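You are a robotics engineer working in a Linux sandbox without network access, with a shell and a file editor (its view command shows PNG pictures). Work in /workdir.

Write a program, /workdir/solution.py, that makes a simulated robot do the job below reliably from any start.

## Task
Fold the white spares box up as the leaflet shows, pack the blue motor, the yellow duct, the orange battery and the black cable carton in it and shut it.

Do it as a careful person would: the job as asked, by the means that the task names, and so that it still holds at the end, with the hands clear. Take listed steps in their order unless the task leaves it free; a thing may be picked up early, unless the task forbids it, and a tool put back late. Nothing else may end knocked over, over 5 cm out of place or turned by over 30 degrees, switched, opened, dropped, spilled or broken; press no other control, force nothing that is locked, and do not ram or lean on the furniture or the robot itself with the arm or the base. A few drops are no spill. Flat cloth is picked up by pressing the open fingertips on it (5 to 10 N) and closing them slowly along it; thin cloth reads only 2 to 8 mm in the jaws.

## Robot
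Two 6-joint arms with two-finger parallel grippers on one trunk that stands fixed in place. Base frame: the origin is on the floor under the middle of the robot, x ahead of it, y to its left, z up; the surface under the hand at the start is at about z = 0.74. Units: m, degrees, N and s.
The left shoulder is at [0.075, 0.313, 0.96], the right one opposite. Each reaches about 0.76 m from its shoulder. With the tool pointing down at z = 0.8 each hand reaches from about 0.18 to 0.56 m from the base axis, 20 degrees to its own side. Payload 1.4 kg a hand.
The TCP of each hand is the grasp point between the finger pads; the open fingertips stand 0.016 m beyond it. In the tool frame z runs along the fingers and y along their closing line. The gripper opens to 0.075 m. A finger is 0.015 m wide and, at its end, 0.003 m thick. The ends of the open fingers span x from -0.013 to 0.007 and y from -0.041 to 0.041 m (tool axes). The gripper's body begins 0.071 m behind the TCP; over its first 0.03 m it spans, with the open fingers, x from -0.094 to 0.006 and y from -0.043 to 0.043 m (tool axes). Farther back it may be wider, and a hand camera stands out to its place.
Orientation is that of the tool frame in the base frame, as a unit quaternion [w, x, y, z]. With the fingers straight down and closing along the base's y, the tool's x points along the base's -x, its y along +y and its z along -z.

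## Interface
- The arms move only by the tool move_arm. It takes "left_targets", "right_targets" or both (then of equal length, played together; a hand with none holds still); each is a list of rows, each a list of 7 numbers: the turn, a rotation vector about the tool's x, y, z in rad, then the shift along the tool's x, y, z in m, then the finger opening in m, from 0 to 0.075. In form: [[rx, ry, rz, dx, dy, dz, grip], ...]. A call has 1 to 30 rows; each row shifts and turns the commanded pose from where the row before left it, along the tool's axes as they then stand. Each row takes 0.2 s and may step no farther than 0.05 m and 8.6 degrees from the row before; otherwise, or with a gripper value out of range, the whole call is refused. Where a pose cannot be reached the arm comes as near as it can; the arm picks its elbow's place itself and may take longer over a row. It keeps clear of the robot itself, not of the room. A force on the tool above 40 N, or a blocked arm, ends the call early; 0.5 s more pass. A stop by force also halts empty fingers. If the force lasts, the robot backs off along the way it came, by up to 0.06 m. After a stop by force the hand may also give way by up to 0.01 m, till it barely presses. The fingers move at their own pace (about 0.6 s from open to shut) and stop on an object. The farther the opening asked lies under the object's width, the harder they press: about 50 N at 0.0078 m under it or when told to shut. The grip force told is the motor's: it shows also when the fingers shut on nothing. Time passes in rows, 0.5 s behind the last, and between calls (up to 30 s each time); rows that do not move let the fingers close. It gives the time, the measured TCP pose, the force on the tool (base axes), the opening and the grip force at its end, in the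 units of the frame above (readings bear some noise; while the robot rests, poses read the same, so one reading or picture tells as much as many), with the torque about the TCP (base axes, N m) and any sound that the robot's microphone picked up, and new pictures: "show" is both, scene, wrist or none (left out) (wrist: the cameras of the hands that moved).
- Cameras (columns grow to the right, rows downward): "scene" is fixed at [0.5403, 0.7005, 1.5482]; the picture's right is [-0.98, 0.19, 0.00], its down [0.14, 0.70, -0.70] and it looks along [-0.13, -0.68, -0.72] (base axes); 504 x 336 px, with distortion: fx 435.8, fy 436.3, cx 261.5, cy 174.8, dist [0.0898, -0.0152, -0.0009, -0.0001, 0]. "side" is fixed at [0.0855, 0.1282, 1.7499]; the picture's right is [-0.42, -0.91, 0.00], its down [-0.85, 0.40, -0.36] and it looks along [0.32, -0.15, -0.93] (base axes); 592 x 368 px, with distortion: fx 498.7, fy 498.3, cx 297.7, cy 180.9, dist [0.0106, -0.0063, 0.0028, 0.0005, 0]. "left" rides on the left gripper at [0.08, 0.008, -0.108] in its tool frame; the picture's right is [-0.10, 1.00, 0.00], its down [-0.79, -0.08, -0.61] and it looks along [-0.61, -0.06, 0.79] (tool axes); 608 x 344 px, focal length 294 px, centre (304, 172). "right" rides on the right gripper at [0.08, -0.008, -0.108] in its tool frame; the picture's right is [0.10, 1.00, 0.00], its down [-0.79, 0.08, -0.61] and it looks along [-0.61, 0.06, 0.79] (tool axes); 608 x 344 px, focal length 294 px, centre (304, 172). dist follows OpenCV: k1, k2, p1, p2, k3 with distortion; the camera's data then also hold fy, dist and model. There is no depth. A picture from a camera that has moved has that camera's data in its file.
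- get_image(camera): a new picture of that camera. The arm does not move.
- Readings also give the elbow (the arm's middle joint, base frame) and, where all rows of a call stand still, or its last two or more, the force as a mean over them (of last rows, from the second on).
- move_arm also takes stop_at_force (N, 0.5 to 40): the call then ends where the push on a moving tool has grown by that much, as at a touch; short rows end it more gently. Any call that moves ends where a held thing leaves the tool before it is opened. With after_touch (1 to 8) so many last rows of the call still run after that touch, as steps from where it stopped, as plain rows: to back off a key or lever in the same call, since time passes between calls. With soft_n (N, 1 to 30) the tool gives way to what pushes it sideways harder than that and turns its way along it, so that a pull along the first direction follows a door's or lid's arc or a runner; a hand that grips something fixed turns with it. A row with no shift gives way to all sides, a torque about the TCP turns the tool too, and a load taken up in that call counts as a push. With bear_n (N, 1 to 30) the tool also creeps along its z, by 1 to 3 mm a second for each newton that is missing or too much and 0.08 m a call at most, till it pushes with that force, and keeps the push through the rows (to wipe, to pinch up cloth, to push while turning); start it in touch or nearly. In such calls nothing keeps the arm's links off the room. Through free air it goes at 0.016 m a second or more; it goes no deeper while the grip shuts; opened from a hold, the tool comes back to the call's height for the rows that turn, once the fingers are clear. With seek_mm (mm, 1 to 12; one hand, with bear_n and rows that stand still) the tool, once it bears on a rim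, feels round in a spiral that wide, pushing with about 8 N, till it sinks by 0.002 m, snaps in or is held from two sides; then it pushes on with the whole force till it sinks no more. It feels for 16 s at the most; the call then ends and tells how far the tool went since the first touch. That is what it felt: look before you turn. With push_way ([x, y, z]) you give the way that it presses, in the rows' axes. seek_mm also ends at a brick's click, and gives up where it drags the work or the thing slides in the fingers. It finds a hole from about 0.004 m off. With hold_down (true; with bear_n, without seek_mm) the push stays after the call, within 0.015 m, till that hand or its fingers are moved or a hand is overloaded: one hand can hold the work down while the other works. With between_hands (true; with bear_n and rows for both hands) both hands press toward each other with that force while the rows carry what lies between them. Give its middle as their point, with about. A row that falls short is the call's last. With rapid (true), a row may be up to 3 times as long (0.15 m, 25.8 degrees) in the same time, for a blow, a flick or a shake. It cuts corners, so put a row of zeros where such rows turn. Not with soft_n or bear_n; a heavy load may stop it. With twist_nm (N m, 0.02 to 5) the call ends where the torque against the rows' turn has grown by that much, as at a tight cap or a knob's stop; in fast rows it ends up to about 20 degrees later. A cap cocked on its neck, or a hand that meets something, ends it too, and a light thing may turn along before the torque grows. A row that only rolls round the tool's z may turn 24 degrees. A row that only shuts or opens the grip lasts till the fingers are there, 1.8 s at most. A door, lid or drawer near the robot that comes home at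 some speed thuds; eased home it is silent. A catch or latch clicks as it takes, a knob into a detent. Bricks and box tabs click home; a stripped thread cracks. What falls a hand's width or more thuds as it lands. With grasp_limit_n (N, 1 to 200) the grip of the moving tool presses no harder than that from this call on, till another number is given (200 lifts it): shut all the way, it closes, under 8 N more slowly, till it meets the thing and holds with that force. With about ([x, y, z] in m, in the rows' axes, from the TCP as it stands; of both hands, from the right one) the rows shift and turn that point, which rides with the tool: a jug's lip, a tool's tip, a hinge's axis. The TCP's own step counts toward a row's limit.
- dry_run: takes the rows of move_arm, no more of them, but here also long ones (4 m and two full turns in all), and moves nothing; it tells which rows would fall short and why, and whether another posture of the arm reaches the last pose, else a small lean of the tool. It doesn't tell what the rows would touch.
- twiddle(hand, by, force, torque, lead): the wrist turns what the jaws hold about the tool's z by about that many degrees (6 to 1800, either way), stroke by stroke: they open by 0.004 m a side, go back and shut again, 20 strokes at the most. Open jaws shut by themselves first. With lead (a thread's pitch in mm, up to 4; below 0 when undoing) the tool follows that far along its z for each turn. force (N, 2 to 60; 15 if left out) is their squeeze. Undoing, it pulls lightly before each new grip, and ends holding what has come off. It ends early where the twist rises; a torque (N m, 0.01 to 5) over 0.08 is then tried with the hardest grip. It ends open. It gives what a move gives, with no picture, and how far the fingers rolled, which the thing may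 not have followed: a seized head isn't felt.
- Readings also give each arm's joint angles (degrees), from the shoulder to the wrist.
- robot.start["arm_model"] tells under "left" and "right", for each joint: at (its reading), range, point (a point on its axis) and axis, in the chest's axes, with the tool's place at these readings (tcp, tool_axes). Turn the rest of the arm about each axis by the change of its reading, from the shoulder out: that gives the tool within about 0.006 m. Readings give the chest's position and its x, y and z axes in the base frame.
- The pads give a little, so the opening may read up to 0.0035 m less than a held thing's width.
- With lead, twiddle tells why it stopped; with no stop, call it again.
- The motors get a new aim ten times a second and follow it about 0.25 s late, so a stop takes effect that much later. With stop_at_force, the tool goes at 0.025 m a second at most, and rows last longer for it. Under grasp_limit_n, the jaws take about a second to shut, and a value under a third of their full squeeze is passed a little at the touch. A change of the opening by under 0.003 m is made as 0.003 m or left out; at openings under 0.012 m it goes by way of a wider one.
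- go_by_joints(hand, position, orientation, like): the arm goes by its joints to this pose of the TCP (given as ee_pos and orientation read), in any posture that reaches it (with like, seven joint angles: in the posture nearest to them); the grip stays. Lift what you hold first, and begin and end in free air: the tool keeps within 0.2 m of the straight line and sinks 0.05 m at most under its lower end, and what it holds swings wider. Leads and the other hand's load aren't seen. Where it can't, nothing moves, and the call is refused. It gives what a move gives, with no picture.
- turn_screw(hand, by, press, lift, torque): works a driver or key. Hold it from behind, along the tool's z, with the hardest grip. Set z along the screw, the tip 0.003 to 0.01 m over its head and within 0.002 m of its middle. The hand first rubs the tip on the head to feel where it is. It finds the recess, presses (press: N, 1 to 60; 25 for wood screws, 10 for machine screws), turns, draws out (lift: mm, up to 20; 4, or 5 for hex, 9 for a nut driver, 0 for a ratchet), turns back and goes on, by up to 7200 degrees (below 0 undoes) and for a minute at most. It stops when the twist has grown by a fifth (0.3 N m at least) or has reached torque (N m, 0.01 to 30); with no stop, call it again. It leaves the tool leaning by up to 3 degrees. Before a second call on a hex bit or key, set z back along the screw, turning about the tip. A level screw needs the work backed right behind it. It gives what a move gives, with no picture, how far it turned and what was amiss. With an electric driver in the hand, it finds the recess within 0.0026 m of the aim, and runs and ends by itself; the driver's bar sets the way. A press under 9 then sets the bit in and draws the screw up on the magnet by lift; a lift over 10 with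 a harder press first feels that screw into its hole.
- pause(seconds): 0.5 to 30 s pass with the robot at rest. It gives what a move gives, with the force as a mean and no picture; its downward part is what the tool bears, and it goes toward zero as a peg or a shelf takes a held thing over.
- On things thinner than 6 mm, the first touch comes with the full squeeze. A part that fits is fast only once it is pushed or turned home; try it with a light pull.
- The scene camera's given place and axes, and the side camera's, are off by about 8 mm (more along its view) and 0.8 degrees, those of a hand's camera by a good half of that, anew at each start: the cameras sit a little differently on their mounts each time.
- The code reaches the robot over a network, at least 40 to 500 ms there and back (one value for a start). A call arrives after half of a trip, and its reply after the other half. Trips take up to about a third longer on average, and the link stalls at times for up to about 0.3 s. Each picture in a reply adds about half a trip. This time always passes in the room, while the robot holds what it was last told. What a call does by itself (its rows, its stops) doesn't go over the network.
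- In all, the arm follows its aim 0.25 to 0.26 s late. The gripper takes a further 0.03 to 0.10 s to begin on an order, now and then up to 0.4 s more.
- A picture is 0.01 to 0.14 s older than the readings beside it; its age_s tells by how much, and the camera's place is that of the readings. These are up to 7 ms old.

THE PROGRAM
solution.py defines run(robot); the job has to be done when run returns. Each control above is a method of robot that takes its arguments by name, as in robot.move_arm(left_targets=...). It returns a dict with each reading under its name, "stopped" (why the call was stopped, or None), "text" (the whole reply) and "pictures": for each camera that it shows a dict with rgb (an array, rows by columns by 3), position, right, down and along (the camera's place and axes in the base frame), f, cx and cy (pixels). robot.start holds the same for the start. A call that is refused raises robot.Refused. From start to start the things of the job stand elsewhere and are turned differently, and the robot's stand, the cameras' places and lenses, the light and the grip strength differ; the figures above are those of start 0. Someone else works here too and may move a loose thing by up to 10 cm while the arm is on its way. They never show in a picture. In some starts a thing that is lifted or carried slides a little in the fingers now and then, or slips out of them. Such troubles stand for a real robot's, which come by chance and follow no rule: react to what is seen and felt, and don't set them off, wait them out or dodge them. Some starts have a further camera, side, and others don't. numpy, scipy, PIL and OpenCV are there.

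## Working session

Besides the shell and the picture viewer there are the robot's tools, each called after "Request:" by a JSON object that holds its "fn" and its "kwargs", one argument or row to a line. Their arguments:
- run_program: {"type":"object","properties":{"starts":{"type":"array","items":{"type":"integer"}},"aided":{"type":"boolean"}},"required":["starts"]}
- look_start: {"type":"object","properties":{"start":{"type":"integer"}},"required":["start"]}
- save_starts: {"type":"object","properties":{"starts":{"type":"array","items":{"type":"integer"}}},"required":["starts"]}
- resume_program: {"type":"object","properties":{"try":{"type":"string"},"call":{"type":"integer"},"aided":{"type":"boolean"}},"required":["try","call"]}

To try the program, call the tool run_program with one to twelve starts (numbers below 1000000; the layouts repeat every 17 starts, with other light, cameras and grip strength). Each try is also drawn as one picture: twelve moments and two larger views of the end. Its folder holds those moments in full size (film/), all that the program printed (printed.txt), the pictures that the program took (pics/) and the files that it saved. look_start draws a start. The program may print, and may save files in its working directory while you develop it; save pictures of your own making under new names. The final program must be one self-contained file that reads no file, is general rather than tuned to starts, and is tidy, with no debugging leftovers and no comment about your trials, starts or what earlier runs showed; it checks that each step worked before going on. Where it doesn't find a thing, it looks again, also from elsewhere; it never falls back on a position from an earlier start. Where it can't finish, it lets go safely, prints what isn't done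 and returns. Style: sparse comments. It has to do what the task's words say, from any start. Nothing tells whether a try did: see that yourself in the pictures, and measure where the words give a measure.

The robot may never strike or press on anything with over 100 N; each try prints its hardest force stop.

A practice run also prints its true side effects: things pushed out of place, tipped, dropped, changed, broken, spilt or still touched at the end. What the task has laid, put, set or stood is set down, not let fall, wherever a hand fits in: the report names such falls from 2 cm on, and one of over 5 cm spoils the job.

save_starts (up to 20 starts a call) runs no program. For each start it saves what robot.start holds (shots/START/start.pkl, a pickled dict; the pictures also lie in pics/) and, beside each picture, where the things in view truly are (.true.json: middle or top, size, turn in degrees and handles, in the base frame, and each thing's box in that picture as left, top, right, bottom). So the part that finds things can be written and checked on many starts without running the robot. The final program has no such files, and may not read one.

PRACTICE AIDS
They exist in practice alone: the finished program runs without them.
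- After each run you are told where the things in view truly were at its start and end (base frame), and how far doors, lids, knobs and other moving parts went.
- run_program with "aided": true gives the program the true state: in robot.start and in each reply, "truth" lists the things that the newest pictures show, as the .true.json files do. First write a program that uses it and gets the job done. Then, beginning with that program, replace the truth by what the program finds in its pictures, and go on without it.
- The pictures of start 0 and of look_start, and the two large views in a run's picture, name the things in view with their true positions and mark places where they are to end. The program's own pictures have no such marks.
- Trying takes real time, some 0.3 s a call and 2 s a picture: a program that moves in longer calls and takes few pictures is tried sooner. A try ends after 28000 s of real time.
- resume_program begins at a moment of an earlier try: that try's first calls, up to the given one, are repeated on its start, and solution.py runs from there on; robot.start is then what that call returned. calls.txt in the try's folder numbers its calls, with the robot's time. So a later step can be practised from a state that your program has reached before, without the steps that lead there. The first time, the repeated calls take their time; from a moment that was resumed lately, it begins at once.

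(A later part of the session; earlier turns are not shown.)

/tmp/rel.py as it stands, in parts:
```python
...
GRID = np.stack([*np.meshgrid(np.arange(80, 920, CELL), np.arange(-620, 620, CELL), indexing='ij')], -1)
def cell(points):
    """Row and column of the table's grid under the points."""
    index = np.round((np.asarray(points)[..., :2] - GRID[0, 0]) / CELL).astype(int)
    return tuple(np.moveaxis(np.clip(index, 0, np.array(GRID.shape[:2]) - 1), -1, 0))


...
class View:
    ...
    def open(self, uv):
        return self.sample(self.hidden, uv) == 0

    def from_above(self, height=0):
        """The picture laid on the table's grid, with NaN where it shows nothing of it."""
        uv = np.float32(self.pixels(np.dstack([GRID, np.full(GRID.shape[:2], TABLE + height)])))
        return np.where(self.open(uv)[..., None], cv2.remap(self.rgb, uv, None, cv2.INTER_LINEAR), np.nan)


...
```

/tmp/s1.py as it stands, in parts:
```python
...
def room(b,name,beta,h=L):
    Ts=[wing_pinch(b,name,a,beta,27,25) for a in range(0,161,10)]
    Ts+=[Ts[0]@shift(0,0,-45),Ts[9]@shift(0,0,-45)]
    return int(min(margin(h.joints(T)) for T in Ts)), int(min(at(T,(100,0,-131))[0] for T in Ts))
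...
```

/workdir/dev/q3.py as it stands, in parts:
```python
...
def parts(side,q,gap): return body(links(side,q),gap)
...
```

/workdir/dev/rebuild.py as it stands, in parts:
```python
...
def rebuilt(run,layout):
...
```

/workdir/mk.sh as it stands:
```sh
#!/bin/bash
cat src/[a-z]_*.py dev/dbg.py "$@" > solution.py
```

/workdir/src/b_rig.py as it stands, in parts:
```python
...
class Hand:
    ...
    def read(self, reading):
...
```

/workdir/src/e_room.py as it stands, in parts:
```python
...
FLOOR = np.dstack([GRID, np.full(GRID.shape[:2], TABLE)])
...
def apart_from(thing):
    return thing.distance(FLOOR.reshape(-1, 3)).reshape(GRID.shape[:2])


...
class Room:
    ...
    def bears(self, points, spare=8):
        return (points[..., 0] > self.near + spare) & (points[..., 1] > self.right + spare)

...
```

```bash
cd /workdir; sed -n 330,640p src/g_skills.py
```

```text
    rig.pause(2)
    NOTE(rig, 'crimp', hand.gap)
    rig.move({hand: [way(24, -20, 26), way(30, -8, 26), way(27, -2, 34), way(25, 8, 36), way(25, 8, 36, 55)]}, 50)
    rig.box = rig.box.bent({name: 93, side: 91})


def fold_ears(rig, side, lean):
    far = rig.box.hinge(opposite(side))
    holder, hold = rig.facing(far), fingers(far, 20, at(far, (0, -42, 1.5)))
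    hand = rig.other(holder)

    def go(way):
        if holder.goal.force.any():
            return rig.travel({hand: way})
        approach(rig, {hand: way, holder: up(hold, 65)})
        press(rig, {holder: hold}, 22)

    rig.doubt = [side, *ears(side)]
    for name, skill in zip(sorted(ears(side), key=lambda name: rig.box.hinge(name)[0, 3]), (partial(turn_ear, lean=lean), crimp_ear)):
        if rig.box.angles[name] < 85:
            skill(rig, hand, name, go)
    lift(rig, holder)
    look(rig)
    straighten(rig, [side])


def straighten(rig, sides):
    for side in sides:
        how = rig.box.angles[side] < 87 and rig.choose(swing, swings(rig, [rig.box.pose], [side]))
        if how:
            NOTE(rig, 'straighten', side)
            rig.attempt(swing, how)
            look(rig)


# wall's angle, curl of its top, place on the inner wall, slant, gap, push across, push inward, finger's thickness
ROLL = [(20, 5, 27, 35, 0, 1.5, 1.5, 3), (40, 15, 27, 35, 0, 2.5, 1, 3), (65, 15, 28, 32, 10, 2.8, 0.5, 3), (85, 15, 30, 30, 30, 3, 0, 3),
        (92, 30, 30, 28, 44, 5, 0, 3), (90, 55, 30, 28, 44, 7, 0, 3), (90, 80, 30, 25, 42, 7.5, 1, 1.5), (90, 105, 30, 12, 38, 7, 5, 0),
        (90, 125, 30, 0, 34, 6, 9, 0)]
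ROLLED = dict(zip(FRONT, (89.4, 89, 90))) | dict.fromkeys(SIDES + FRONT_EARS, 90)


def rolled(box):
    """Unless its tabs hold it, the front wall springs back."""
    return box.angles['front wall'] > 80


def roll_front(rig):
    """One finger raises the front wall and curls its end over, the other ends outside it; then both squeeze it home."""
    box, hand, holder = rig.box, rig.right, rig.left
    crease, back = box.hinge('front wall'), box.hinge('back wall')
    hold = fingers(back, 35, at(back, (-25, -44, 3)))

    def way(wall, curl, out, slant, gap, across=0, inward=0, thickness=3, height=-1.5):
        top = np.interp(curl, [0, 26, 103], [0, 13, 90])
        inner = box.bent(dict(zip(FRONT, (wall, top, curl - top)))).crease('inner wall')
        return fingers(crease, slant, at(inner, (0, out, height)), gap, across * inner[:3, 2] - inward * crease[:3, 1], -gap / 2 - thickness)

    def astride(gap, height, down, out=1.5):
        return fingers(crease, 0, at(crease, (0, out, height - 1.5)), gap, -down * Z, gap / 2)._replace(torque=0 * Z)

    def outside(out, height, slant, inward=0):
        return fingers(crease, slant, at(crease, (0, out, height)), 44, -inward * crease[:3, 1], 22)

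    raised, curled = box.angles['front wall'], box.angles['wall top'] + box.angles['inner wall']
    ways = [way(max(wall, raised - 8), max(curl, curled - 8), *rest) for wall, curl, *rest in ROLL]
    if rolled(box):
        entry, ways = astride(44, 56, 0, 8), []
    elif raised < 35:
        entry = way(0, 0, 54, 35, 0, height=12)
    elif curled < 60:
        entry = way(raised, curled, 27, 35, 0, height=-18)
    else:  # sprung back, the inner wall lies on the ears till the front wall is pushed upright
        entry = outside(52, 22, 38)
        ways = [outside(28, 22, 38, 2), outside(12, 27, 34, 7), outside(1.5, 28, 28, 10)] + [way(*row) for row in ROLL[-2:]]
    approach(rig, {hand: up(entry, 20 if rolled(box) else 53), holder: up(hold, 65)})
    rig.doubt = FRONT + BACK_EARS
    press(rig, {holder: hold}, 24)
    close_in(rig, hand, entry)
    if raised < 35:
        rig.move({hand: [way(0, 0, 50, 35, 0, height=6), way(0, 0, 30, 35, 0, 0, 1, height=6)]}, 50)
    NOTE(rig, 'scoop', felt(hand, crease))
    rig.box, rig.heard = box.bent(dict(zip(FRONT, (52, 48, 12)))), 'click' * rig.rehearsing
    if ways:
        work(rig, hand, ways, 60)
    NOTE(rig, 'curl', felt(hand, crease), hand.gap)
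    if felt(hand, crease)[2] > 38:
        rig.move({hand: [astride(44, 48, 2, 8), astride(40, 30, 8, 6)]}, 40)
        NOTE(rig, 'wide', felt(hand, crease))
    rig.move({hand: [astride(29, 14, 10)]}, 40)
    for down in (10, 14, 18):
        rig.move({hand: [astride(29, 4, down)]}, 40)
        NOTE(rig, 'down', felt(hand, crease))
        rig.expect(felt(hand, crease)[2] < 28, 'the inner wall will not go down')
        if felt(hand, crease)[2] < 6.5:
            break
    rig.move({hand: [astride(29, 4, 3)]}, 100)
    rig.move({hand: [astride(9, 4, 3)._replace(grip=0)]}, 30)
    rig.squeeze(hand, 0)
    NOTE(rig, 'squeezed', felt(hand, crease), hand.gap)
    if 6 < hand.gap < 14 or rig.rehearsing:
        latch(rig, hand)
    if not rig.fixed:
        rig.squeeze(hand, 60)
    lift(rig, hand, height=35 if rig.fixed else 75)
    lift(rig, holder)


def latch(rig, hand):
    """A light grip drags the inner wall down till its tabs click into their slots; a press on its top seats them."""
    seat = rig.box.pose @ tool((0, -55.5, 6))
    for grip in (15, 19, 12):
        rig.squeeze(hand, 20)
        rig.move({hand: [up(seat, 13, 20)]}, 60)
        rig.squeeze(hand, 0, grip)
        NOTE(rig, 'light', felt(hand, rig.box.pose), hand.gap)
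        for down in (14, 21, 28):
            rig.move({hand: [Way(seat, 0, -down * Z)]}, 40)
            NOTE(rig, 'latch', felt(hand, rig.box.pose), hand.gap)
            if 'click' in rig.heard or felt(hand, seat)[2] > -1:
                break
        rig.move({hand: [Way(seat, 0, -3 * Z)]}, 100)
        if 'click' in rig.heard:
            rig.box, rig.doubt, rig.fixed = rig.box.bent(ROLLED), BACK_EARS, ROLLED
            rig.squeeze(hand, 20)
            rig.move({hand: [Way(seat), up(seat, 52), up(seat, 52, 0)]}, 120)
            return press(rig, {hand: Way(rig.box.pose @ tool((0, -53, 45)))}, 22)


def fold_front(rig):
    if rig.box.angles['front wall'] < 7:
        rig.do(tip_box, tips('front wall'))
        look(rig)
        rig.expect(rig.box.angles['front wall'] >= 7, 'the front wall still lies flat')
    straighten(rig, SIDES)
    again = rolled(rig.box)
    rig.do(roll_front)
    look(rig)
    if again and rolled(rig.box):  # a wall that has clicked in does not click again
        rig.box, rig.fixed = rig.box.bent(ROLLED), ROLLED


def tuck_ears(rig):
    """Pushes back ears in that have crept out over the back wall's crease, where they would jam it."""
    hand, crease = rig.left, rig.box.hinge('back wall')
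    for name in BACK_EARS:
        if rig.box.angles[name] < 87:
            x = -70 if 'left' in name else 60
            outside, inside = (fingers(crease, 25, at(crease, (x, y, 18)), 0, force * crease[:3, 1]) for y, force in ((26, 0), (-24, -2)))
            rig.travel({hand: up(outside, 55)}) if rig.right.goal.grip == 0 and rig.right.goal.pose[2, 3] < TABLE + 30 else hold_front(rig, up(outside, 55))
            rig.doubt = BACK_EARS
            close_in(rig, hand, up(outside, 25))
            rig.move({hand: [outside, inside, outside, up(outside, 55)]}, 70)
            rig.box = rig.box.bent({name: 92})
    release(rig, rig.right)
    look(rig)


def raise_lid(rig):
    """One hand lifts the box so that the other gets under the flap and swings the lid up."""
    if not bent(87, *BACK_EARS)(rig):
        return tuck_ears(rig)
    hand, holder, crease = rig.left, rig.right, rig.box.hinge('back wall')

    def way(angle, out, slant=40, across=0, inward=0, height=-1.5):
        lid = crease @ turn(X, angle)
        return fingers(crease, slant, at(lid, (0, out, height)), 0, lid[:3, :3] @ (0, -inward, across), -3)._replace(torque=0 * Z)

    grip = hold_front(rig, up(way(0, 200), 65))
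    rig.doubt = TOP + BACK_EARS
    rig.move({holder: [up(grip, 28)]}, 100)
    close_in(rig, hand, way(0, 200, height=8))
    rig.move({hand: [way(0, 172, height=8), way(8, 172, 40, 0, 1)]}, 60)
    rig.move({holder: [up(grip, 5)]}, 100)
    rig.move({holder: [Way(grip, 0, -10 * Z)]}, 30)
    rig.move({hand: [way(a, 170 - 0.15 * max(a - 60, 0), 40 - 0.3 * max(a - 80, 0), 1.5, np.interp(a, [20, 60], [1, 0]))
                     for a in np.linspace(10, 106, 11)]}, 120)
    rig.pause(2)
    rig.move({hand: [way(a, 170) for a in (100, 80, 60, 50)] + [way(48, 215)]}, 160)
    rig.box = rig.box.bent({'back wall': 45, 'lid': 11})
    release(rig, holder)
    look(rig)


def fold_wing(rig, name, slant):
    box, hand = rig.box, rig.left
    sense = 1 if 'left' in name else -1

    def way(angle, gap=0, torque=0, back=0):
        wing = box.bent({name: angle}).crease(name)
        grip = wing @ frame(np.array([[0, 0, -sense], [-1, 0, 0], [0, sense, 0]]), (25 * sense, 27, 0)) @ turn(Y, slant)
        return Way(grip @ shift(0, 0, -back), gap, 0 * Z, torque * wing[:3, 0])

    now = box.angles[name]
    start = next((a for a in np.arange(now, now + 28, 2) if min(hand.slack(way(a, 0, 0, back)) for back in (0, 50)) > 5), now + 28)
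    rig.need(hand.slack(way(158)) / 5, 'the left hand cannot turn so far')
    grip = hold_front(rig, way(start, 50, 0, 50))
    rig.doubt = [*TOP, name]
    rig.move({rig.right: [Way(grip, 0, -10 * Z)]}, 60)
    close_in(rig, hand, way(start, 50, 0, 25))
    rig.move({hand: [way(start, 50), way(start, 8)]}, 80)
    rig.squeeze(hand, 0)
    rig.expect(0.8 < hand.gap < 5, f'the fingers missed the {name}')
    rig.move({hand: [way(a, 0, moment(name, a) * (1 + 0.05 * max(a - 140, 0)))
                     for a in (30, 45, 60, 80, 100, 120, 140, 150, 158) if a > start]}, 100)
    NOTE(rig, 'wing', hand.gap)
    rig.pause(3)
    rig.move({hand: [way(a, 0, 1.8 * (a - 86)) for a in (135, 112, 90)] + [way(90, 16), way(90, 16, 0, 50)]}, 100)
    rig.box = box.bent({name: 90})
    release(rig, rig.right)
    look(rig)


def fold_flap(rig, lean):
    box, hand = rig.box, rig.left

    def way(angle, gap=0, torque=0, back=0):
        wall, lid = (np.interp(angle, [start, 70], [box.angles[name], end]) for name, end in zip(TOP, (33, -2)))
        flap = box.bent(dict(zip(TOP, (wall, lid, angle)))).crease('flap')
        grip = flap @ frame(np.array([[-1, 0, 0], [0, 0, -1], [0, -1, 0]]), (0, 14, 0)) @ turn(Y, -lean)
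        return Way(grip @ shift(0, 0, -back), gap, 0 * Z, torque * flap[:3, 0])

    start = box.angles['flap']
    grip = hold_front(rig, way(start, 50, 0, 50))
    rig.doubt = TOP + WINGS
    rig.move({rig.right: [Way(grip, 0, -10 * Z)]}, 60)
    close_in(rig, hand, way(start, 50, 0, 30))
    rig.move({hand: [way(start, 50), way(start, 8)]}, 80)
    rig.squeeze(hand, 0)
    rig.expect(0.8 < hand.gap < 5, 'the fingers missed the flap')
    rig.move({hand: [way(a, 0, moment('flap', a)) for a in (0, 20, 40, 60, 80, 100, 112) if a > start + 5]}, 100)
    rig.move({hand: [way(a, 0, 4 * (a - 56)) for a in (94, 76, 58)] + [way(58, 40), way(58, 40, 0, 50)]}, 100)
    rig.box = box.bent({'back wall': box.angles['back wall'] - 9, 'lid': box.angles['lid'] / 2 + 3, 'flap': 53})
    release(rig, rig.right)
    look(rig)


def tucked(box, ajar):
    """Whether the lid is no farther ajar than that; it springs open unless its flap is in."""
    wall, lid = box.angles['back wall'], box.angles['lid']
    return wall > 86 - ajar and wall + lid > 180 - ajar


# how far out from the front wall the guiding fingers go, and how hard they push
TUCKS = [(21, 0), (17, 0), (13, 0), (9, 1), (4, 2), (-10, 5), (-12, 7), (-14, 9), (-15, 11), (-16, 13), (-17, 15)]


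def shut_lid(rig):
    """The left hand brings the lid over and presses it down; the flat of the right fingers guides the flap in behind the front wall."""
    box, hand, guide = rig.box, rig.left, rig.right
    back, front = box.hinge('back wall'), box.hinge('front wall')

    def on_lid(wall, angle, out, gap, slant, push=0, inward=0, off=0):
        lid = box.bent({'back wall': wall, 'lid': angle}).crease('lid')
        top = fingers(back, slant, at(lid, (0, out, -1.5 - off)), gap, push * lid[:3, 2], -gap / 2)
        rear = fingers(back, slant, 0 * Z, gap, -inward * back[:3, 1], gap / 2)
        return top._replace(force=top.force + rear.force, torque=top.torque + rear.torque)

    def astride(ajar, push, inward=0, loose=0):
        slant = np.interp(ajar, [0, 10], [22, 34]) - loose
        return on_lid(90, 90 - ajar, 58, min((58 * cos(ajar) + 1.5 + loose) / cos(slant), 75), slant, push, inward)

    def fence(out, height, slant=10, inward=0):
        pose = front @ shift(0, out, height - 1.5) @ turn(X, -slant) @ frame(-np.array([Y, X, Z])) @ shift(-9.5, 0, 0)
        return Way(pose, 20, -inward * front[:3, 1])

    def ajar():
        _, y, z = felt(hand, back, -hand.gap / 2)
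        return heading([-y, z - 42.6])

    def press_home():
        rig.move({hand: [astride(-2, 14, 0, 6)]}, 60)
        NOTE(rig, 'home', ajar())
        rig.move({hand: [astride(-2, 0, 0, 8), up(astride(-2, 0, 0, 10), 70)]}, 80)
        look(rig)

    wall, angle = box.angles['back wall'], box.angles['lid']
    if tucked(box, 16):
        approach(rig, {hand: up(astride(16, 0, 0, 10), 50), guide: wide(guide)})
        rig.doubt, rig.box = TOP, box.bent(dict.fromkeys(TOP, 90))
        rig.move({hand: [astride(16, 0, 0, 10), astride(8, 10, 0, 4)]}, 60)
        return press_home()
    out, over = np.interp(wall + angle, [60, 85], [92, 40]), max(26, angle + 4)
    entry = on_lid(wall, angle, out + 38, 0, 40, off=25)
    approach(rig, {hand: up(entry, 30), guide: fence(16, 70, 25)})
    rig.doubt = TOP
    rig.move({hand: [entry, on_lid(wall, angle, out, 0, 40, off=15)], guide: [fence(16, 28, 25), fence(3, 28, 25)]}, 120)
    rig.box = box.bent({'back wall': 90, 'lid': 90, 'flap': 90})
    rig.move({hand: [on_lid(wall + (90 - wall) * t, angle + (over - angle) * t, out + (min(out, 72) - out) * t, 60 * t * t, 40, 1.5 * t)
                     for t in (0.35, 0.7, 1)] + [on_lid(90, max(over + 4, 48), 58, 75, min(30, 74 - over), 3.5), astride(28, 3, 0, 15)]}, 90)
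    NOTE(rig, 'over', ajar())
    rig.expect(ajar() < 40, 'the lid will not come over')
    rig.move({guide: [fence(28, 28, 25), fence(28, 55, 25), fence(28, 55)], hand: [on_lid(90, 62, 58, 75, slant, 3) for slant in (22, 29, 35)]}, 120)
    rig.settle(guide)
    NOTE(rig, 'behind', ajar(), felt(hand, back, hand.gap / 2))
    rig.expect(felt(hand, back, hand.gap / 2)[2] < 39, 'a finger is caught on the hinge')
    height, angle = 55, 27
    for out, force in TUCKS:
        rig.move({guide: [fence(out, height, 8, force)], hand: [astride(angle - min(force / 2, 5), 3, 0.4 * force)]}, 40)
        _, y, z = at(inv(front), guide.touch((9.5, 0, 0)))
        NOTE(rig, 'tuck', force, 'ajar', ajar(), angle, felt(hand, back, hand.gap / 2), 'fence', y, z, height)
        if y < -14:
            break
        height += np.clip(0.7 * (52.5 - z), -6, 6) * (abs(52.5 - z) > 3.5)
        angle = max(angle + np.clip(0.7 * (25.5 - ajar()), -5, 6) * (abs(25.5 - ajar()) > 3.5), 17)
    rig.expect(y < -11, 'the flap will not go in')
    rig.move({guide: [fence(-14, height - 1, 10, 0.7 * force)], hand: [astride(12, 15)]}, 60)
    rig.move({guide: [fence(-12, height + 7, 14, 3), fence(-6, 76, 14)], hand: [astride(10, 15), astride(8, 13)]}, 25)
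    NOTE(rig, 'in', ajar())
    rig.move({guide: [fence(50, 85, 14)], hand: [astride(2, 14, 0, 4)]}, 60)
    press_home()
```

```bash
cd /workdir; cat src/f_survey.py; cat dev/h10.py dev/h8.py dev/rebuild.py
```

```text
# ---- finding the blank, and learning from it where the cameras and the fingertips truly lie ----

HAND_ERROR = np.array([1, 1, 1, 3.5, 1.2, 2, 12, 10, 6, 0.3, 0.4, 0.1, 4, 4, 5, 0.5, 0.5, 0.5])
EYE_ERROR = np.array([8, 8, 12, 0.8, 0.8, 0.8])
PEEPS = [(-40, 90, 190, -30, 20, 0), (0, 150, 120, 0, 10, -30), (20, 70, 130, -80, 10, 0), (-30, 10, 150, -60, 30, 15),
         (-10, 80, 120, 50, 0, -10), (30, 130, 110, -100, 30, 0), (-20, -20, 130, -15, 5, -10), (50, 60, 170, -20, 30, 0)]


def slid(box, x):
    return box.moved(box.pose @ shift(x[0], x[1], 0) @ turn(Z, x[2]))


def find_blank(views):
    """The flat blank as each fixed camera has it, if any shows it."""
    found = []
    for view in views:
        for box in search([view], Box(spot(400, 0)), range(0, 360, 5))[:3]:
            x, _ = refine([view], lambda x: (slid(box, x), [view.eye]), np.zeros(3), np.array([10., 10, 5]), (6, 4, 2))
            marks = support(view, slid(box, x))[1]
            if marks.sum() > min(110, 20 + 0.55 * len(marks)):
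                found.append((marks.sum(), slid(box, x)))
    return max(found, key=lambda pair: pair[0])[1] if found else None


def fingertips(views):
    """The pixels of the two open fingertips, which stand still in the hand's pictures."""
    bright = cv2.GaussianBlur(np.max([view.rgb.max(2) for view in views], axis=0), (0, 0), 0.6)
    tips = []
    for u, v in views[0].pixels(at(views[0].hand.pose(views[0].q), OPEN_TIPS)).astype(int):
        window = cv2.resize(bright[v - 30:v + 40, u - 35:u + 35], None, fx=8, fy=8)
        dark = window < (np.percentile(window[-150:], 10) + np.median(window[:100])) / 2
        labels = cv2.connectedComponents(np.uint8(dark))[1]
        rows, columns = np.nonzero(labels == np.bincount(labels[-1][dark[-1]], minlength=2).argmax())
        end = (rows > rows.min() + 8) & (rows < rows.min() + 32)
        tips.append(((columns[end].mean() + 0.5) / 8 + u - 35.5, rows.min() / 8 + v - 30.5))
    return np.array(tips)


OPEN_TIPS = np.array([(9.5, -39, 0), (9.5, 39, 0)])


def lined_up(view, box):
    """The camera's pose, tilted and panned so that the blank lies near its edges in the picture."""
    found = edges(view, box)
    shifts = np.array(list(np.ndindex(21, 21))) * 5. - 50
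    uv = found.uv + shifts[:, None]
    inside, outside = (view.sample(view.white, uv + s * found.normals) for s in (-5, 5))
    u, v = shifts[np.nan_to_num((inside - outside) / (inside + 20)).clip(-0.2, 0.3).sum(1).argmax()]
    return view.eye @ turn(np.array([v, -u, 0]) / view.focal[0], np.degrees(1))


def calibrate(rig, views, blank):
    told, shares = dict(rig.eyes), {rig.left: slice(3, 21), rig.right: slice(21, 39)}
    own = {hand: [view for view in views if view.hand is hand] for hand in rig.hands}
    tips = {hand: fingertips(own[hand]) for hand in rig.hands}

    def model(x):
        for hand, share in shares.items():
            hand.correct(x[share])
        rig.eyes = {name: eye @ nudge(error) for (name, eye), error in zip(told.items(), x[39:].reshape(-1, 6))}
        return slid(blank, x), [view.hand.eye(view.q) if view.hand else rig.eyes[view.name] for view in used]

    def tip_misses():
        return np.ravel([2 * (own[hand][0].pixels(OPEN_TIPS, hand.camera) - tips[hand]) for hand in rig.hands])

    sigma = np.r_[20, 20, 3, HAND_ERROR, HAND_ERROR, np.tile(EYE_ERROR, len(told))]
    used = [view for view in views if not view.hand]
    x, _ = refine(used, model, np.zeros(len(sigma)), sigma, (14, 10, 6, 3, 2), tip_misses)
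    box = slid(blank, x)
    for hand, share in shares.items():
        for view in own[hand]:
            start = lined_up(view, box)
            refine([view], lambda e: (box, [start @ nudge(e)]), np.zeros(6), np.array([15., 15, 15, 3, 3, 3]), (16, 10, 6, 3))
        weights = [max(support(view, box)[1].sum(), 0) / 100 for view in own[hand]]

        def off(errors):
            hand.correct(errors)
            gone = [inv(view.eye) @ hand.eye(view.q) for view in own[hand]]
            return np.r_[np.ravel([w * np.r_[T[:3, 3] / 4, spin(T)] for T, w in zip(gone, weights)]), errors / HAND_ERROR / 2]

        x[share] = least_squares(off, np.zeros(18), loss='cauchy').x
    used = views
    x, _ = refine(used, model, x, sigma, (8, 5, 3, 2, 2), tip_misses)
    rig.box = slid(blank, x)
    for hand in rig.hands:
        hand.goal = Way(hand.pose(), hand.grip)
    for view in views:
        view.hide()
    return x


def wide(hand):
    return Way(tool((240, 480 * hand.side, 950), 0, 10), 75)


def survey(rig):
    views = [rig.view(name, rig.robot.start['pictures'][name]) for name in rig.eyes]
    for out in (0, 110):
        rig.travel({h: shift(0, out * h.side, 0) @ wide(h).pose for h in rig.hands})
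        views += [rig.view(name) for name in rig.eyes]
        blank = find_blank(views)
        if blank:
            break
    rig.expect(blank, 'the flat box is not to be seen')
    middle = np.clip(at(blank.pose, (0, 45, 0)), (330, -60, TABLE), (410, 60, TABLE))
    for hand in rig.hands:
        for x, y, z, yaw, lean, roll in PEEPS:
            pose = tool(middle + (x, y * hand.side, z), yaw * hand.side, lean, roll * hand.side)
            rig.travel({hand: Way(hand.pose(hand.nearest(pose)), 75), rig.other(hand): wide(rig.other(hand))})
            rig.pause(0.5)
            views.append(rig.view(hand.name))
        views += [rig.view(name) for name in rig.eyes]
    SURVEY(rig, views)
    calibrate(rig, views, blank)
    rig.room = Room(views, rig.box)
    for name in reversed(KINDS):
        rig.parts[name] = find_part(rig, views, name) or seek(rig, name)
    rig.room = Room(views, rig.box, rig.parts.values())


def seek(rig, name):
    """Looks for a part from more places."""
    for x, y in ((330, 300), (330, -300), (460, 250), (460, -250), (300, 120), (300, -120), (280, 420), (280, -420)):
        hand = rig.left if y > 0 else rig.right
        rig.travel({hand: hand.pose(hand.nearest(tool((x, y, TABLE + 210), 0, 10))), rig.other(hand): wide(rig.other(hand))})
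        rig.pause(0.5)
        part = find_part(rig, [rig.view(camera) for camera in (*rig.eyes, hand.name)], name)
        if part:
            return part
    raise Trouble(f'the {name} is not to be seen')


# ---- seeing how the box stands ----

SPANS = {'side': (0, 110), 'ear': (-60, 120), 'wall': (0, 100), 'top': (0, 90), 'lid': (-5, 100), 'wing': (0, 110), 'flap': (-40, 110)}
SPRUNG = [dict(zip(names, angles)) for names, states in ((TOP, [(52, 52, 65), (52, 52, 30), (53, 55, -15), (51, 36, 55), (38, 12, 55)]),
                                                         (FRONT, [(20, 2, 0), (50, 20, 3), (48, 56, 62), (89, 86, 93)])) for angles in states]
LOOKOUTS = [(-60, 230, 165, -25, 15, -12), (-90, 280, 200, -30, 15, -12), (-90, 340, 240, -35, 20, -15), (-90, 420, 240, -45, 25, -15)]


def lookout(rig, hand, first):
    for x, y, z, yaw, lean, roll in LOOKOUTS[first:]:
        place = (np.clip(rig.box.pose[0, 3] + x, 285, 380), y * hand.side + rig.box.pose[1, 3].clip(-40, 40), TABLE + z)
        q = hand.nearest(tool(place, yaw * hand.side, lean, roll * hand.side))
        if rig.clearance({hand: (q, 0), rig.other(hand): (rig.other(hand).joints(wide(rig.other(hand)).pose), 0)}) > 40:
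            break
    return Way(hand.pose(q), 0)


def credit(views, box):
    """For each panel, how many of its edges the pictures bear out, less those that they gainsay, and how many they show."""
    panels, marks = map(np.concatenate, zip(*(support(view, box, 2) for view in views)))
    return np.bincount(panels, marks, len(NAMES)), np.bincount(panels, minlength=len(NAMES))


def borne_out(views, box):
    marks, counts = credit(views, box)
    return marks.sum() / (counts.sum() + 20)


def fitted_box(rig, views, box, radii):
    """The box, moved and bent to fit the pictures."""
    eyes = [view.hand.eye(view.q) if view.hand else rig.eyes[view.name] for view in views]
    loose = [8 if name in rig.doubt else 0.1 if name in rig.fixed else 1.5 for name in box.angles]
    sigma = np.r_[12, 12, 4, loose, np.tile([0.5, 0.5, 0.5, 0.1, 0.1, 0.1], len(views))]

    def model(x):
        bent = box.bent({name: angle + more for (name, angle), more in zip(box.angles.items(), x[3:])})
        return slid(bent, x), [eye @ nudge(error) for eye, error in zip(eyes, x[17:].reshape(-1, 6))]

    return model(refine(views, model, np.zeros(len(sigma)), sigma, radii)[0])[0]


def sighted(rig, views, guess):
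    """The box that fits the pictures best, beginning from a guess, and the share of its edges that they bear out."""
    box = fitted_box(rig, views, guess, (9, 5, 3))
    for name in rig.doubt:
        marks, counts = credit(views, box)
        if marks[NAMES.index(name)] < 0.75 * counts[NAMES.index(name)] + 2:
            bent = [box.bent({name: angle}) for angle in range(*SPANS[name.split()[-1]], 5)]
            best = max(bent, key=lambda box: credit(views, box)[0].sum())
            box = max(box, fitted_box(rig, views, best, (5, 3)), key=lambda box: credit(views, box)[0].sum())
    box = fitted_box(rig, views, box, (2,))
    return box, borne_out(views, box)


def seen_box(rig, views, guess):
    """The same from more guesses: folds may have sprung back, and the box may have been moved."""
    curled = {name for name in ('lid', 'wall top') if name in rig.doubt and guess.angles[name] > 40}
    guesses = [guess] + [guess.bent(angles) for angles in SPRUNG if curled & set(angles)]
    found = [sighted(rig, views, guess) for guess in guesses]
    for guess in guesses:
        if max(share for _, share in found) < 0.6:
            found += [sighted(rig, views, rough) for rough in search(views, guess, where(guess.pose)[2] + np.arange(-60, 61, 5))[:2]]
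    return max(found, key=lambda pair: np.sum(credit(views, pair[0]), 1) @ (1, -0.3))


def approach(rig, ends):
    """Takes hands to where their work begins, and sees that nobody has moved the box meanwhile."""
    rig.travel(ends)
    if not rig.rehearsing and 'moved' not in rig.failed:
        views = [rig.view(name) for name in (*rig.eyes, *(hand.name for hand in ends))]
        PEEKED(rig, views)
        box = fitted_box(rig, views, rig.box, (7, 4, 2))
        x, y, yaw = where(inv(rig.box.pose) @ box.pose)
        if np.hypot(x, y) > 6.5 or abs(yaw) > 2.5 or borne_out(views, box) < 0.1:
            rig.failed = rig.failed + ['moved']
            raise Trouble('the box is not where it was')


def look(rig):
    if rig.rehearsing:
        rig.doubt = ()
        return
    found = []
    for first in (0, 2):
        rig.travel({hand: lookout(rig, hand, first) for hand in rig.hands})
        rig.pause(0.5)
        views = [rig.view(name) for name in (*rig.eyes, 'left', 'right')]
        found.append(seen_box(rig, views, rig.box))
        found[-1] = LOOKED(rig, views, rig.box, *found[-1]), found[-1][1]
        if found[-1][1] > 0.45:
            break
        rig.doubt = [name for name in NAMES[1:] if name not in rig.fixed]
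    box, share = max(found, key=lambda pair: pair[1])
    rig.expect(share > 0.25, 'the box cannot be made out')
    rig.box, rig.doubt = box, ()
    for name in rig.parts:
        rig.parts[name] = find_part(rig, views, name) or rig.parts[name]
exec(open('/workdir/dev/vl.py').read().split("\nif __name__")[0])
ims=[]
for f in sys.argv[1:]:
    rig,_=load(sorted(glob.glob(f'/workdir/runs/{f}/state_*'))[3])
    I=np.zeros(GRID.shape[:2]+(3,),np.uint8)+128
    I[rig.room.bare]=200; I[rig.room.apart<=0]=(0,0,200); I[~rig.room.bears(FLOOR,0)]=60
    I[apart_from(rig.box)<3]=255
    for p in rig.parts.values(): I[apart_from(p)<1]=(0,200,0)
    ims.append(cv2.resize(I[::-1,::-1],None,fx=2,fy=2,interpolation=0))
cv2.imwrite('/workdir/v/a.png',np.vstack([np.hstack(ims[i:i+2]) for i in range(0,len(ims),2)]))
exec(open('/workdir/dev/vl.py').read().split("\nif __name__")[0])
from multiprocessing import Pool
import inspect
src=open('/workdir/solution.py').read()
a=src.index('def find_part'); b=src.index('\n\n\n',a)
exec(src[a:b].replace('def find_part','def all_parts').replace('range(3)','range(5)').replace('> 0.48','> 9').replace('return part if score > 0.35 else None','return found'))
def one(job):
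    path,drop=job
    rig,views=load_survey(path)
    if drop:
        if drop not in rig.eyes: return ''
        del rig.eyes[drop]; views=[v for v in views if v.name!=drop]
    if 'white spares box' not in TRUTH: return ''
    blank=find_blank([v for v in views if not v.hand][:len(rig.eyes)])
    if not blank: return path+' NO BLANK'
    calibrate(rig,views,blank); rig.room=Room(views,rig.box); g=rig.box.pose@inv(true_box().pose)
    out=f'{path[5:17]} {drop:5}'
    for name in reversed(KINDS):
        f=all_parts(rig,views,name); t=at(g,1000*np.array(TRUTH[name]['centre']))[:2] if name in TRUTH else None
        ok=[t is not None and np.hypot(*(p.pose[:2,3]-t))<12 for s,p in f]
        good=max([s for (s,p),k in zip(f,ok) if k],default=0); bad=max([(s,p.pose[:2,3].round()) for (s,p),k in zip(f,ok) if not k and (t is None or np.hypot(*(p.pose[:2,3]-t))>50)],default=(0,0),key=lambda v:v[0])
        out+=f' | {name.split()[-1]} {good:.2f}@{ok.index(True) if any(ok) else -1} {bad[0]:.2f}'+(str(bad[1]) if bad[0]>0.25 else '')
        rig.parts[name]=max(f,key=lambda v:v[0])[1]
    return out
paths=sorted(p for g in sys.argv[1:] for p in glob.glob(g))
with Pool(2) as P:
    for r in P.imap(one,[(p,d) for p in paths for d in ('','side')]):
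        if r: _print(r,flush=True)
exec(open('/workdir/dev/vl.py').read().split("\nif __name__")[0])
import json
from PIL import Image
def pictures(run):
    out=[]
    for f in sorted(glob.glob(f'/workdir/runs/{run}/pics/*.png'),key=lambda f:int(f.split('/')[-1].split('_')[0])):
        n,name=f.split('/')[-1][:-4].split('_'); out.append((int(n),name,f))
    return out
def pic(f):
    p=json.load(open(f[:-3]+'json')); p['rgb']=np.array(Image.open(f).convert('RGB')); return p
def posed(rig,name,p,gap):
    h=getattr(rig,name); h.q=h.motors=h.aim=solve(h.side,lens(p)@inv(h.mount)@shift(-TCP_TO_TIP)); h.gap=gap
def rebuilt(run,layout):
    class R: pass
    r=R(); r.start=pickle.load(open(f'/workdir/shots/{layout}/start.pkl','rb')); P=pictures(run); DBG['robot']=r
    rig=Rig(r); rig.eyes={n:lens(pic(f)) for k,n,f in P[:4] if n in('scene','side')}
    views=[]; count=0
    for k,name,f in P[4:]:
        p=pic(f)
        for h in rig.hands:
            if name in('left','right') or count==0: h.q=h.joints(wide(h).pose)
        if name in('left','right'): posed(rig,name,p,75); count+=1
        views.append(_view(rig,name,p))
        if count==16 and name=='side': break
    blank=find_blank(views[:2]); x=calibrate(rig,views,blank)
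    rig.room=Room(views,rig.box)
    for name in reversed(KINDS): rig.parts[name]=find_part(rig,views,name)
    rig.room=Room(views,rig.box,rig.parts.values())
    return rig,views,x,P
def views_at(rig,P,first):
    four=[(n,pic(f)) for k,n,f in P if first<=k<first+4]
    for n,p in four:
        if n in('left','right'): posed(rig,n,p,0)
    return [_view(rig,n,p) for n,p in four]
if __name__=='__main__':
    rig,views,x,P=rebuilt('083_start102',0)
    _print(where(rig.box.pose), x[3:21], x[21:39], sep='\n')
    rig.parts={}; rig.fixed=ROLLED; rig.stage=14; rig.tidy=True
    rig.box=Box(spot(372,-25,15),dict.fromkeys(NAMES[1:],90)|ROLLED|dict(zip(TOP,(38,5,53))))
    for first in (843,848,864,870,891,918):
        v=views_at(rig,P,first); rig.doubt=TOP+WINGS+BACK_EARS
        b,s=seen_box(rig,v,rig.box if first<850 else rig.box.bent(dict(zip(TOP,(90,90,90)))))
        _print(first,where(b.pose),round(s,2),' '.join(f'{SHORT[n]} {a:.0f}' for n,a in b.angles.items()),flush=True)
        rig.box=b
        if first==843: rig.doubt=(); rig.reply=dict(time=0); save('/workdir/dev/rig102.pkl',(rig,{}))
        if first==848:
            for h in rig.hands: _print(h.name, at(inv(b.hinge('back wall')),h.pose()[:3,3]), h.q)
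```

```bash
cd /workdir; ls runs/083_start109 runs/083_start109/pics | head -60; cat runs/083_start109/printed.txt; ls runs/*/survey.pkl | wc -l; cat runs/083_start102/printed.txt
```

```text
runs/083_start109:
calls.txt
film
film.png
pics
printed.txt
solution.py

runs/083_start109/pics:
000_left.json
000_left.png
000_right.json
000_right.png
000_scene.json
000_scene.png
000_side.json
000_side.png
002_scene.json
002_scene.png
003_side.json
003_side.png
007_left.json
007_left.png
010_left.json
010_left.png
014_left.json
014_left.png
017_left.json
017_left.png
021_left.json
021_left.png
025_left.json
025_left.png
029_left.json
029_left.png
032_left.json
032_left.png
033_scene.json
033_scene.png
034_side.json
034_side.png
037_right.json
037_right.png
041_right.json
041_right.png
045_right.json
045_right.png
048_right.json
048_right.png
052_right.json
052_right.png
056_right.json
056_right.png
060_right.json
060_right.png
063_right.json
063_right.png
064_scene.json
064_scene.png
065_side.json
Trying to make room: something is under the yellow duct.
The box is folded, packed and shut.
84
Trying to shut the lid: the lid will not come over.
Trying to shut the lid: the lid will not come over.
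Trying to shut the lid: the lid will not come over.
Trying to shut the lid: the lid will not come over.
Trying to shut the lid: the lid will not come over.
Trying to shut the lid: the lid will not come over.
Trying to shut the lid: the lid will not come over.
Trying to shut the lid: the lid will not come over.
Trying to shut the lid: the lid will not come over.
Trying to shut the lid: the lid will not come over.
Trying to shut the lid: the lid will not come over.
Trying to shut the lid: the lid will not come over.
Not done: shut the lid.
```

```bash
cd /workdir; export OMP_NUM_THREADS=1 OPENBLAS_NUM_THREADS=1; ./mk.sh; cat dev/vl.py | head -70; ls shots/7 shots/7/pics; cat shots/7/pics/000_scene.true.json | head -c 2500; grep -n "^GRID\|^CELL\|def cell" -A3 src/*.py; sed -n 1,75p src/d_eye.py
```

```text
exec(open('/workdir/dev/v2.py').read().split("\nif __name__")[0])
def load_look(path):
    rig,packed,guess,box,truth=load(path); TRUTH.clear(); TRUTH.update(truth)
    views=[]
    for name,pic,arms in packed:
        for h,(q,g) in zip(rig.hands,arms): h.q,h.gap=q,g
        views.append(_view(rig,name,pic))
    true=None
    if 'white spares box' in TRUTH and hasattr(rig,'gauge'):
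        true=true_box(); true=true.moved(rig.gauge@true.pose)
    return rig,views,guess,box,true
def crop(view,box,zoom=2,size=(640,400)):
    uv=view.pixels(box.rim()); uv=uv[uv[:,0]>-1e3]; H,W=view.white.shape
    lo=np.clip(uv.min(0)-10,0,(W-40,H-40)).astype(int); hi=np.clip(uv.max(0)+10,lo+40,(W,H)).astype(int)
    z=min(size[0]/(hi[0]-lo[0]),size[1]/(hi[1]-lo[1]),4)
    I=view.rgb[...,::-1]*(1-0.3*view.hidden[...,None]*[0,1,1]); I=cv2.resize(np.uint8(I[lo[1]:hi[1],lo[0]:hi[0]]),None,fx=z,fy=z,interpolation=cv2.INTER_CUBIC)
    e=edges(view,box); s=support(view,box,2)[1]
    for u,k in zip(e.uv,s): cv2.circle(I,tuple(np.int32((u-lo+.5)*z)),1,(0,255,0) if k>0 else (0,0,255),-1)
    return I
if __name__=='__main__':
    rig,views,guess,box,true=load_look(sys.argv[1])
    b={'true':true,'est':box,'guess':guess}[sys.argv[2]]
    b=fitted_box(rig,views,b,(3,2)) if sys.argv[2]!='guess' else b
    cv2.imwrite('/workdir/v/a.png',tile([crop(v,b) for v in views],2))
    for name in sys.argv[3:]:
        name=next(k for k,v in SHORT.items() if v==name)
        for a in range(*SPANS[name.split()[-1]],10):
            m,c=credit(views,b.bent({name:a})); _print(a,round(m.sum()),round(m[NAMES.index(name)]),c[NAMES.index(name)],end=' | ')
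        _print()
shots/7:
pics
start.pkl

shots/7/pics:
000_left.json
000_left.png
000_left.true.json
000_right.json
000_right.png
000_right.true.json
000_scene.json
000_scene.png
000_scene.true.json
000_side.json
000_side.png
000_side.true.json
{"time_s": 0.0, "things": [{"name": "white spares box", "centre": [0.41, 0.022, 0.741], "size": [0.203, 0.118, 0.003], "yaw": 159.0, "tilt": 0, "foot_top_z": [0.74, 0.743], "box": [239, 210, 335, 255]}, {"name": "blue motor", "centre": [0.324, 0.259, 0.754], "size": [0.05, 0.05, 0.028], "yaw": -72.0, "tilt": 0, "foot_top_z": [0.74, 0.768], "box": [368, 286, 400, 318]}, {"name": "white spares box inside", "top": [0.41, 0.021, 0.743], "size": [0.176, 0.081], "yaw": 159.0}, {"name": "yellow duct", "centre": [0.596, 0.156, 0.753], "size": [0.052, 0.052, 0.026], "yaw": -93.0, "tilt": 0, "foot_top_z": [0.74, 0.766], "box": [216, 296, 244, 327]}, {"name": "orange battery", "centre": [0.651, -0.354, 0.75], "size": [0.068, 0.02, 0.02], "yaw": 143.0, "tilt": 0, "foot_top_z": [0.74, 0.76], "box": [129, 154, 156, 166]}, {"name": "black cable carton", "centre": [0.437, -0.332, 0.749], "size": [0.068, 0.028, 0.018], "yaw": -13.0, "tilt": 0, "foot_top_z": [0.74, 0.758], "box": [208, 138, 233, 152]}, {"name": "white spares box right front ear", "centre": [0.326, 0.142, 0.741], "handles": [[0.337, 0.159, 0.741]], "moves": "turns", "axis": [0.93, -0.36, 0.0], "pivot": [0.316, 0.118, 0.741], "now": -0.0, "shut_open": [90.0, 0.0], "box": [336, 249, 356, 271]}, {"name": "white spares box right side", "centre": [0.296, 0.066, 0.741], "moves": "turns", "axis": [0.36, 0.93, 0.0], "pivot": [0.316, 0.059, 0.741], "now": 0.0, "shut_open": [90.0, 0.0], "box": [325, 210, 354, 250]}, {"name": "white spares box front wall", "centre": [0.439, 0.097, 0.741], "moves":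 "turns", "axis": [0.93, -0.36, 0.0], "pivot": [0.431, 0.078, 0.741], "now": -0.0, "shut_open": [90.0, 0.0], "box": [240, 250, 339, 273]}, {"name": "white spares box wall top", "centre": [0.447, 0.119, 0.741], "moves": "turns", "axis": [0.93, -0.36, 0.0], "pivot": [0.446, 0.116, 0.741], "now": -0.0, "shut_open": [90.0, 0.0], "box": [242, 267, 338, 274]}, {"name": "white spares box right back ear", "centre": [0.268, -0.008, 0.741], "handles": [[0.266, -0.025, 0.741]], "moves": "turns", "axis": [-0.93, 0.36, 0.0], "pivot": [0.276, 0.014, 0.741], "now": 0.0, "shut_open": [90.0, 0.0], "box": [323, 196, 342, 211]}, {"name": "white spares box inner wall", "centre": [0.456, 0.141, 0.741], "handles": [[0.46, 0.152, 0.741]], "moves": "turns", "axis": [0.93, -0.36, 0.0], "pivot": [0.449, 0.122, 0.741], "now": 0.0, "shut_open": [90.0, 0.0], "box": [242, 269, 341, 293]}, {"name": "white spares box back wall", "centre": [0.382, -0.052, 0.7src/d_eye.py:5:CELL = 4
src/d_eye.py:6:GRID = np.stack([*np.meshgrid(np.arange(80, 920, CELL), np.arange(-620, 620, CELL), indexing='ij')], -1)
src/d_eye.py-7-
src/d_eye.py-8-
src/d_eye.py:9:def cell(points):
src/d_eye.py-10-    """Row and column of the table's grid under the points."""
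src/d_eye.py-11-    index = np.round((np.asarray(points)[..., :2] - GRID[0, 0]) / CELL).astype(int)
src/d_eye.py-12-    return tuple(np.moveaxis(np.clip(index, 0, np.array(GRID.shape[:2]) - 1), -1, 0))


# ---- seeing ----

CELL = 4
GRID = np.stack([*np.meshgrid(np.arange(80, 920, CELL), np.arange(-620, 620, CELL), indexing='ij')], -1)


def cell(points):
    """Row and column of the table's grid under the points."""
    index = np.round((np.asarray(points)[..., :2] - GRID[0, 0]) / CELL).astype(int)
    return tuple(np.moveaxis(np.clip(index, 0, np.array(GRID.shape[:2]) - 1), -1, 0))


def lens(picture):
    return frame(np.array([picture[k] for k in ('right', 'down', 'along')]).T, 1000 * np.array(picture['position']))


class View:
    """One picture; eye is the pose of its camera."""

    def __init__(self, name, picture, eye):
        self.name, self.picture, self.eye = name, picture, eye
        self.rgb = np.asarray(picture['rgb'], np.float32)
        self.white = self.rgb.min(2)
        self.focal = np.array([picture['f'], picture.get('fy', picture['f'])])
        self.hidden = np.zeros(self.white.shape, np.float32)

    def pixels(self, points, eye=None):
        x, y, z = np.moveaxis(at(inv(self.eye if eye is None else eye), points), -1, 0)
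        x, y = x / np.maximum(z, 1e-3), y / np.maximum(z, 1e-3)
        k1, k2, p1, p2, k3 = self.picture.get('dist', np.zeros(5))
        r = np.minimum(x * x + y * y, 1.2)
        gain = 1 + r * (k1 + r * (k2 + r * k3)) + 2 * (p1 * y + p2 * x)
        uv = np.stack([x * gain + p2 * r, y * gain + p1 * r], -1) * self.focal + [self.picture['cx'], self.picture['cy']]
        return np.where(z[..., None] > 15, uv.clip(-9e3, 9e3) - 0.5, -1e4)

    def hide(self, more=()):
        """Masks the robot and more clusters of balls."""
        self.hidden[:] = 0
        for balls in [part for hand, q, gap in self.arms for part in hand.body(q, gap)[:2 if hand is self.hand else 7]] + [TRUNK, *more]:
            uv = self.pixels(balls[:, None, :3] + (1.1 * balls[:, None, 3:] + 3) * AROUND).reshape(-1, 2)
            if (uv[:, 0] > -1e4).sum() > 2:
                cv2.fillConvexPoly(self.hidden, cv2.convexHull(np.int32(uv[uv[:, 0] > -1e4])), 1)

    def sample(self, image, uv):
        return map_coordinates(image, [uv[..., 1], uv[..., 0]], order=1, cval=np.nan)

    def open(self, uv):
        return self.sample(self.hidden, uv) == 0

    def from_above(self, height=0):
        """The picture laid on the table's grid, with NaN where it shows nothing of it."""
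        uv = np.float32(self.pixels(np.dstack([GRID, np.full(GRID.shape[:2], TABLE + height)])))
        return np.where(self.open(uv)[..., None], cv2.remap(self.rgb, uv, None, cv2.INTER_LINEAR), np.nan)


AROUND = np.array([unit(np.array(v) - 1) for v in np.ndindex(3, 3, 3)])
Edges = namedtuple('Edges', 'panels points uv normals')


def edges(view, box):
    """Where the picture should step from white card to a cut edge or to the table."""
    eye = view.eye[:3, 3]
    upper = (box.local(eye)[RIM_PANEL, 0, 2] > CARD / 2)[:, None]
    near, far = RIM + CARD * Z * upper, RIM + CARD * Z * ~upper
    points = box.placed(RIM_PANEL, near)
    ray = points - eye
    reach = np.linalg.norm(ray, axis=1)
    across = np.cross(box.placed(RIM_PANEL, near + np.cross(Z, RIM_OUT)) - points, ray)
    across *= np.sign((across * (box.placed(RIM_PANEL, near + RIM_OUT) - points)).sum(1))[:, None]
    across *= (reach / view.focal[0] / (np.linalg.norm(across, axis=1) + 1e-9))[:, None]
    strip = ((box.placed(RIM_PANEL, far) - points) * across).sum(1) / ((across ** 2).sum(1) + 1e-9)
    inner, outer = (box.hits(eye, points + across * s[:, None]) for s in (np.full(len(RIM), -1.5), strip.clip(0) + 1.5))
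    others = np.where(np.arange(len(NAMES))[:, None] == RIM_PANEL, np.inf, np.minimum(inner, outer))
```

View /workdir/runs/083_start109/film.png

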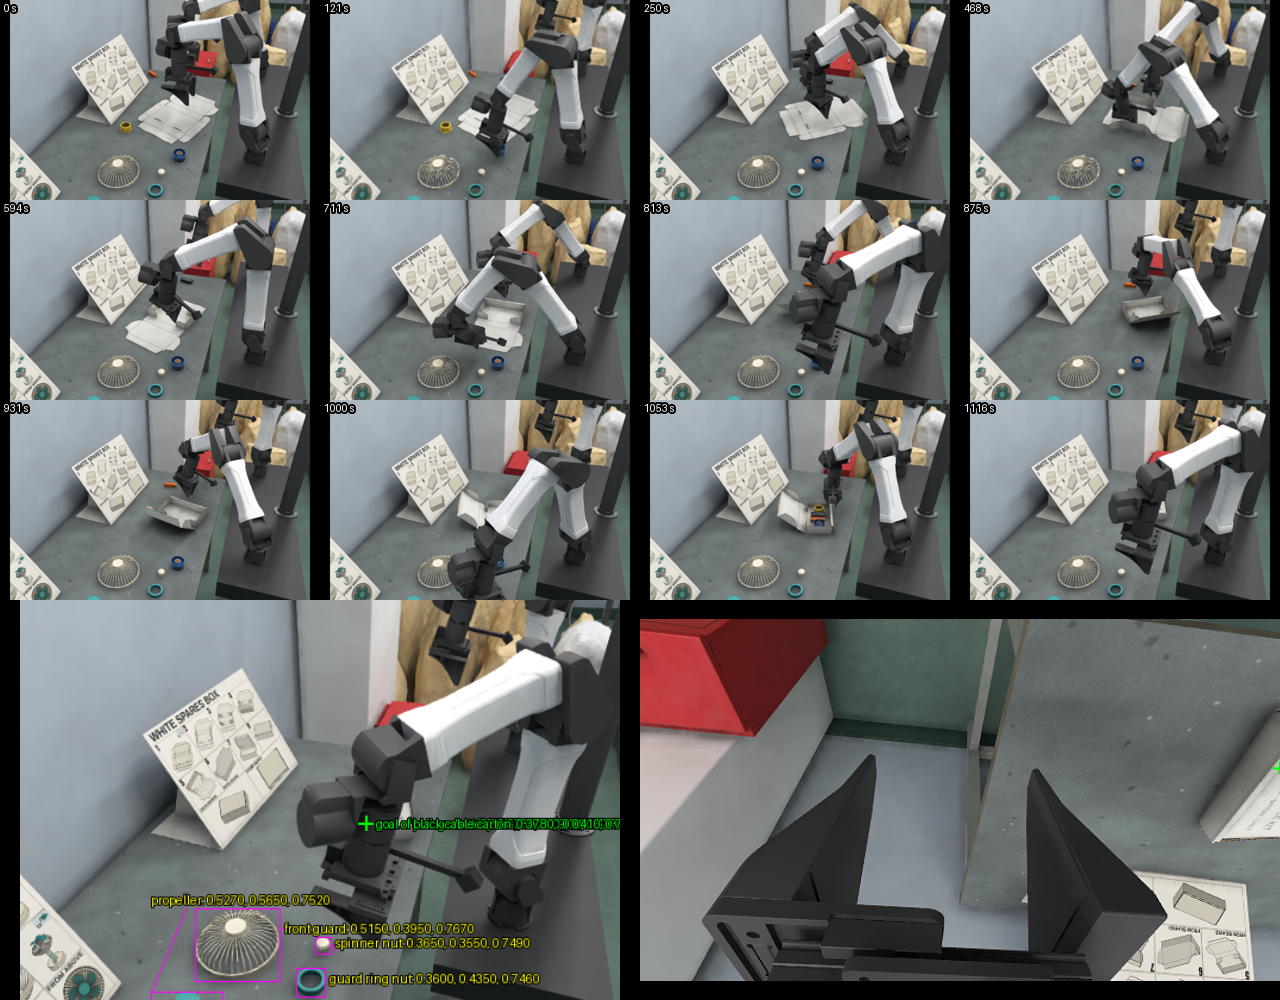

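```bash
cd /workdir; export OMP_NUM_THREADS=1 OPENBLAS_NUM_THREADS=1; cat > dev/h11.py <<'E'
exec(open('/workdir/dev/rebuild.py').read().split("\nif __name__")[0])
run,layout=sys.argv[1],int(sys.argv[2])
rig,views,x,P=rebuilt(run,layout)
pickle.dump(([ (v.name,v.from_above()) for v in views],rig.room.bare,rig.room.apart),open(f'/workdir/dev/maps_{run}.pkl','wb'))
I=np.zeros(GRID.shape[:2]+(3,),np.uint8)+128
I[rig.room.bare]=200; I[rig.room.apart<=0]=(0,0,200); I[~rig.room.bears(FLOOR,0)]=60
I[apart_from(rig.box)<3]=255
for p in rig.parts.values(): I[apart_from(p)<1]=(0,200,0)
ims=[I]+[np.uint8(np.nan_to_num(v.from_above()[...,::-1])) for v in views]
ims=[cv2.circle(np.ascontiguousarray(i),tuple(map(int,cell((360,520))[::-1])),10,(255,0,255),1)[::-1,::-1] for i in ims]
while len(ims)%5: ims.append(ims[0]*0)
cv2.imwrite('/workdir/v/a.png',np.vstack([np.hstack(ims[i:i+5]) for i in range(0,len(ims),5)]))
_print([v.name for v in views])
E
time python3 dev/h11.py 083_start109 7
```

```text
['scene', 'side', 'left', 'left', 'left', 'left', 'left', 'left', 'left', 'left', 'scene', 'side', 'right', 'right', 'right', 'right', 'right', 'right', 'right', 'right', 'scene', 'side']
real	0m10.710s
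user	0m10.212s
sys	0m0.328s
```

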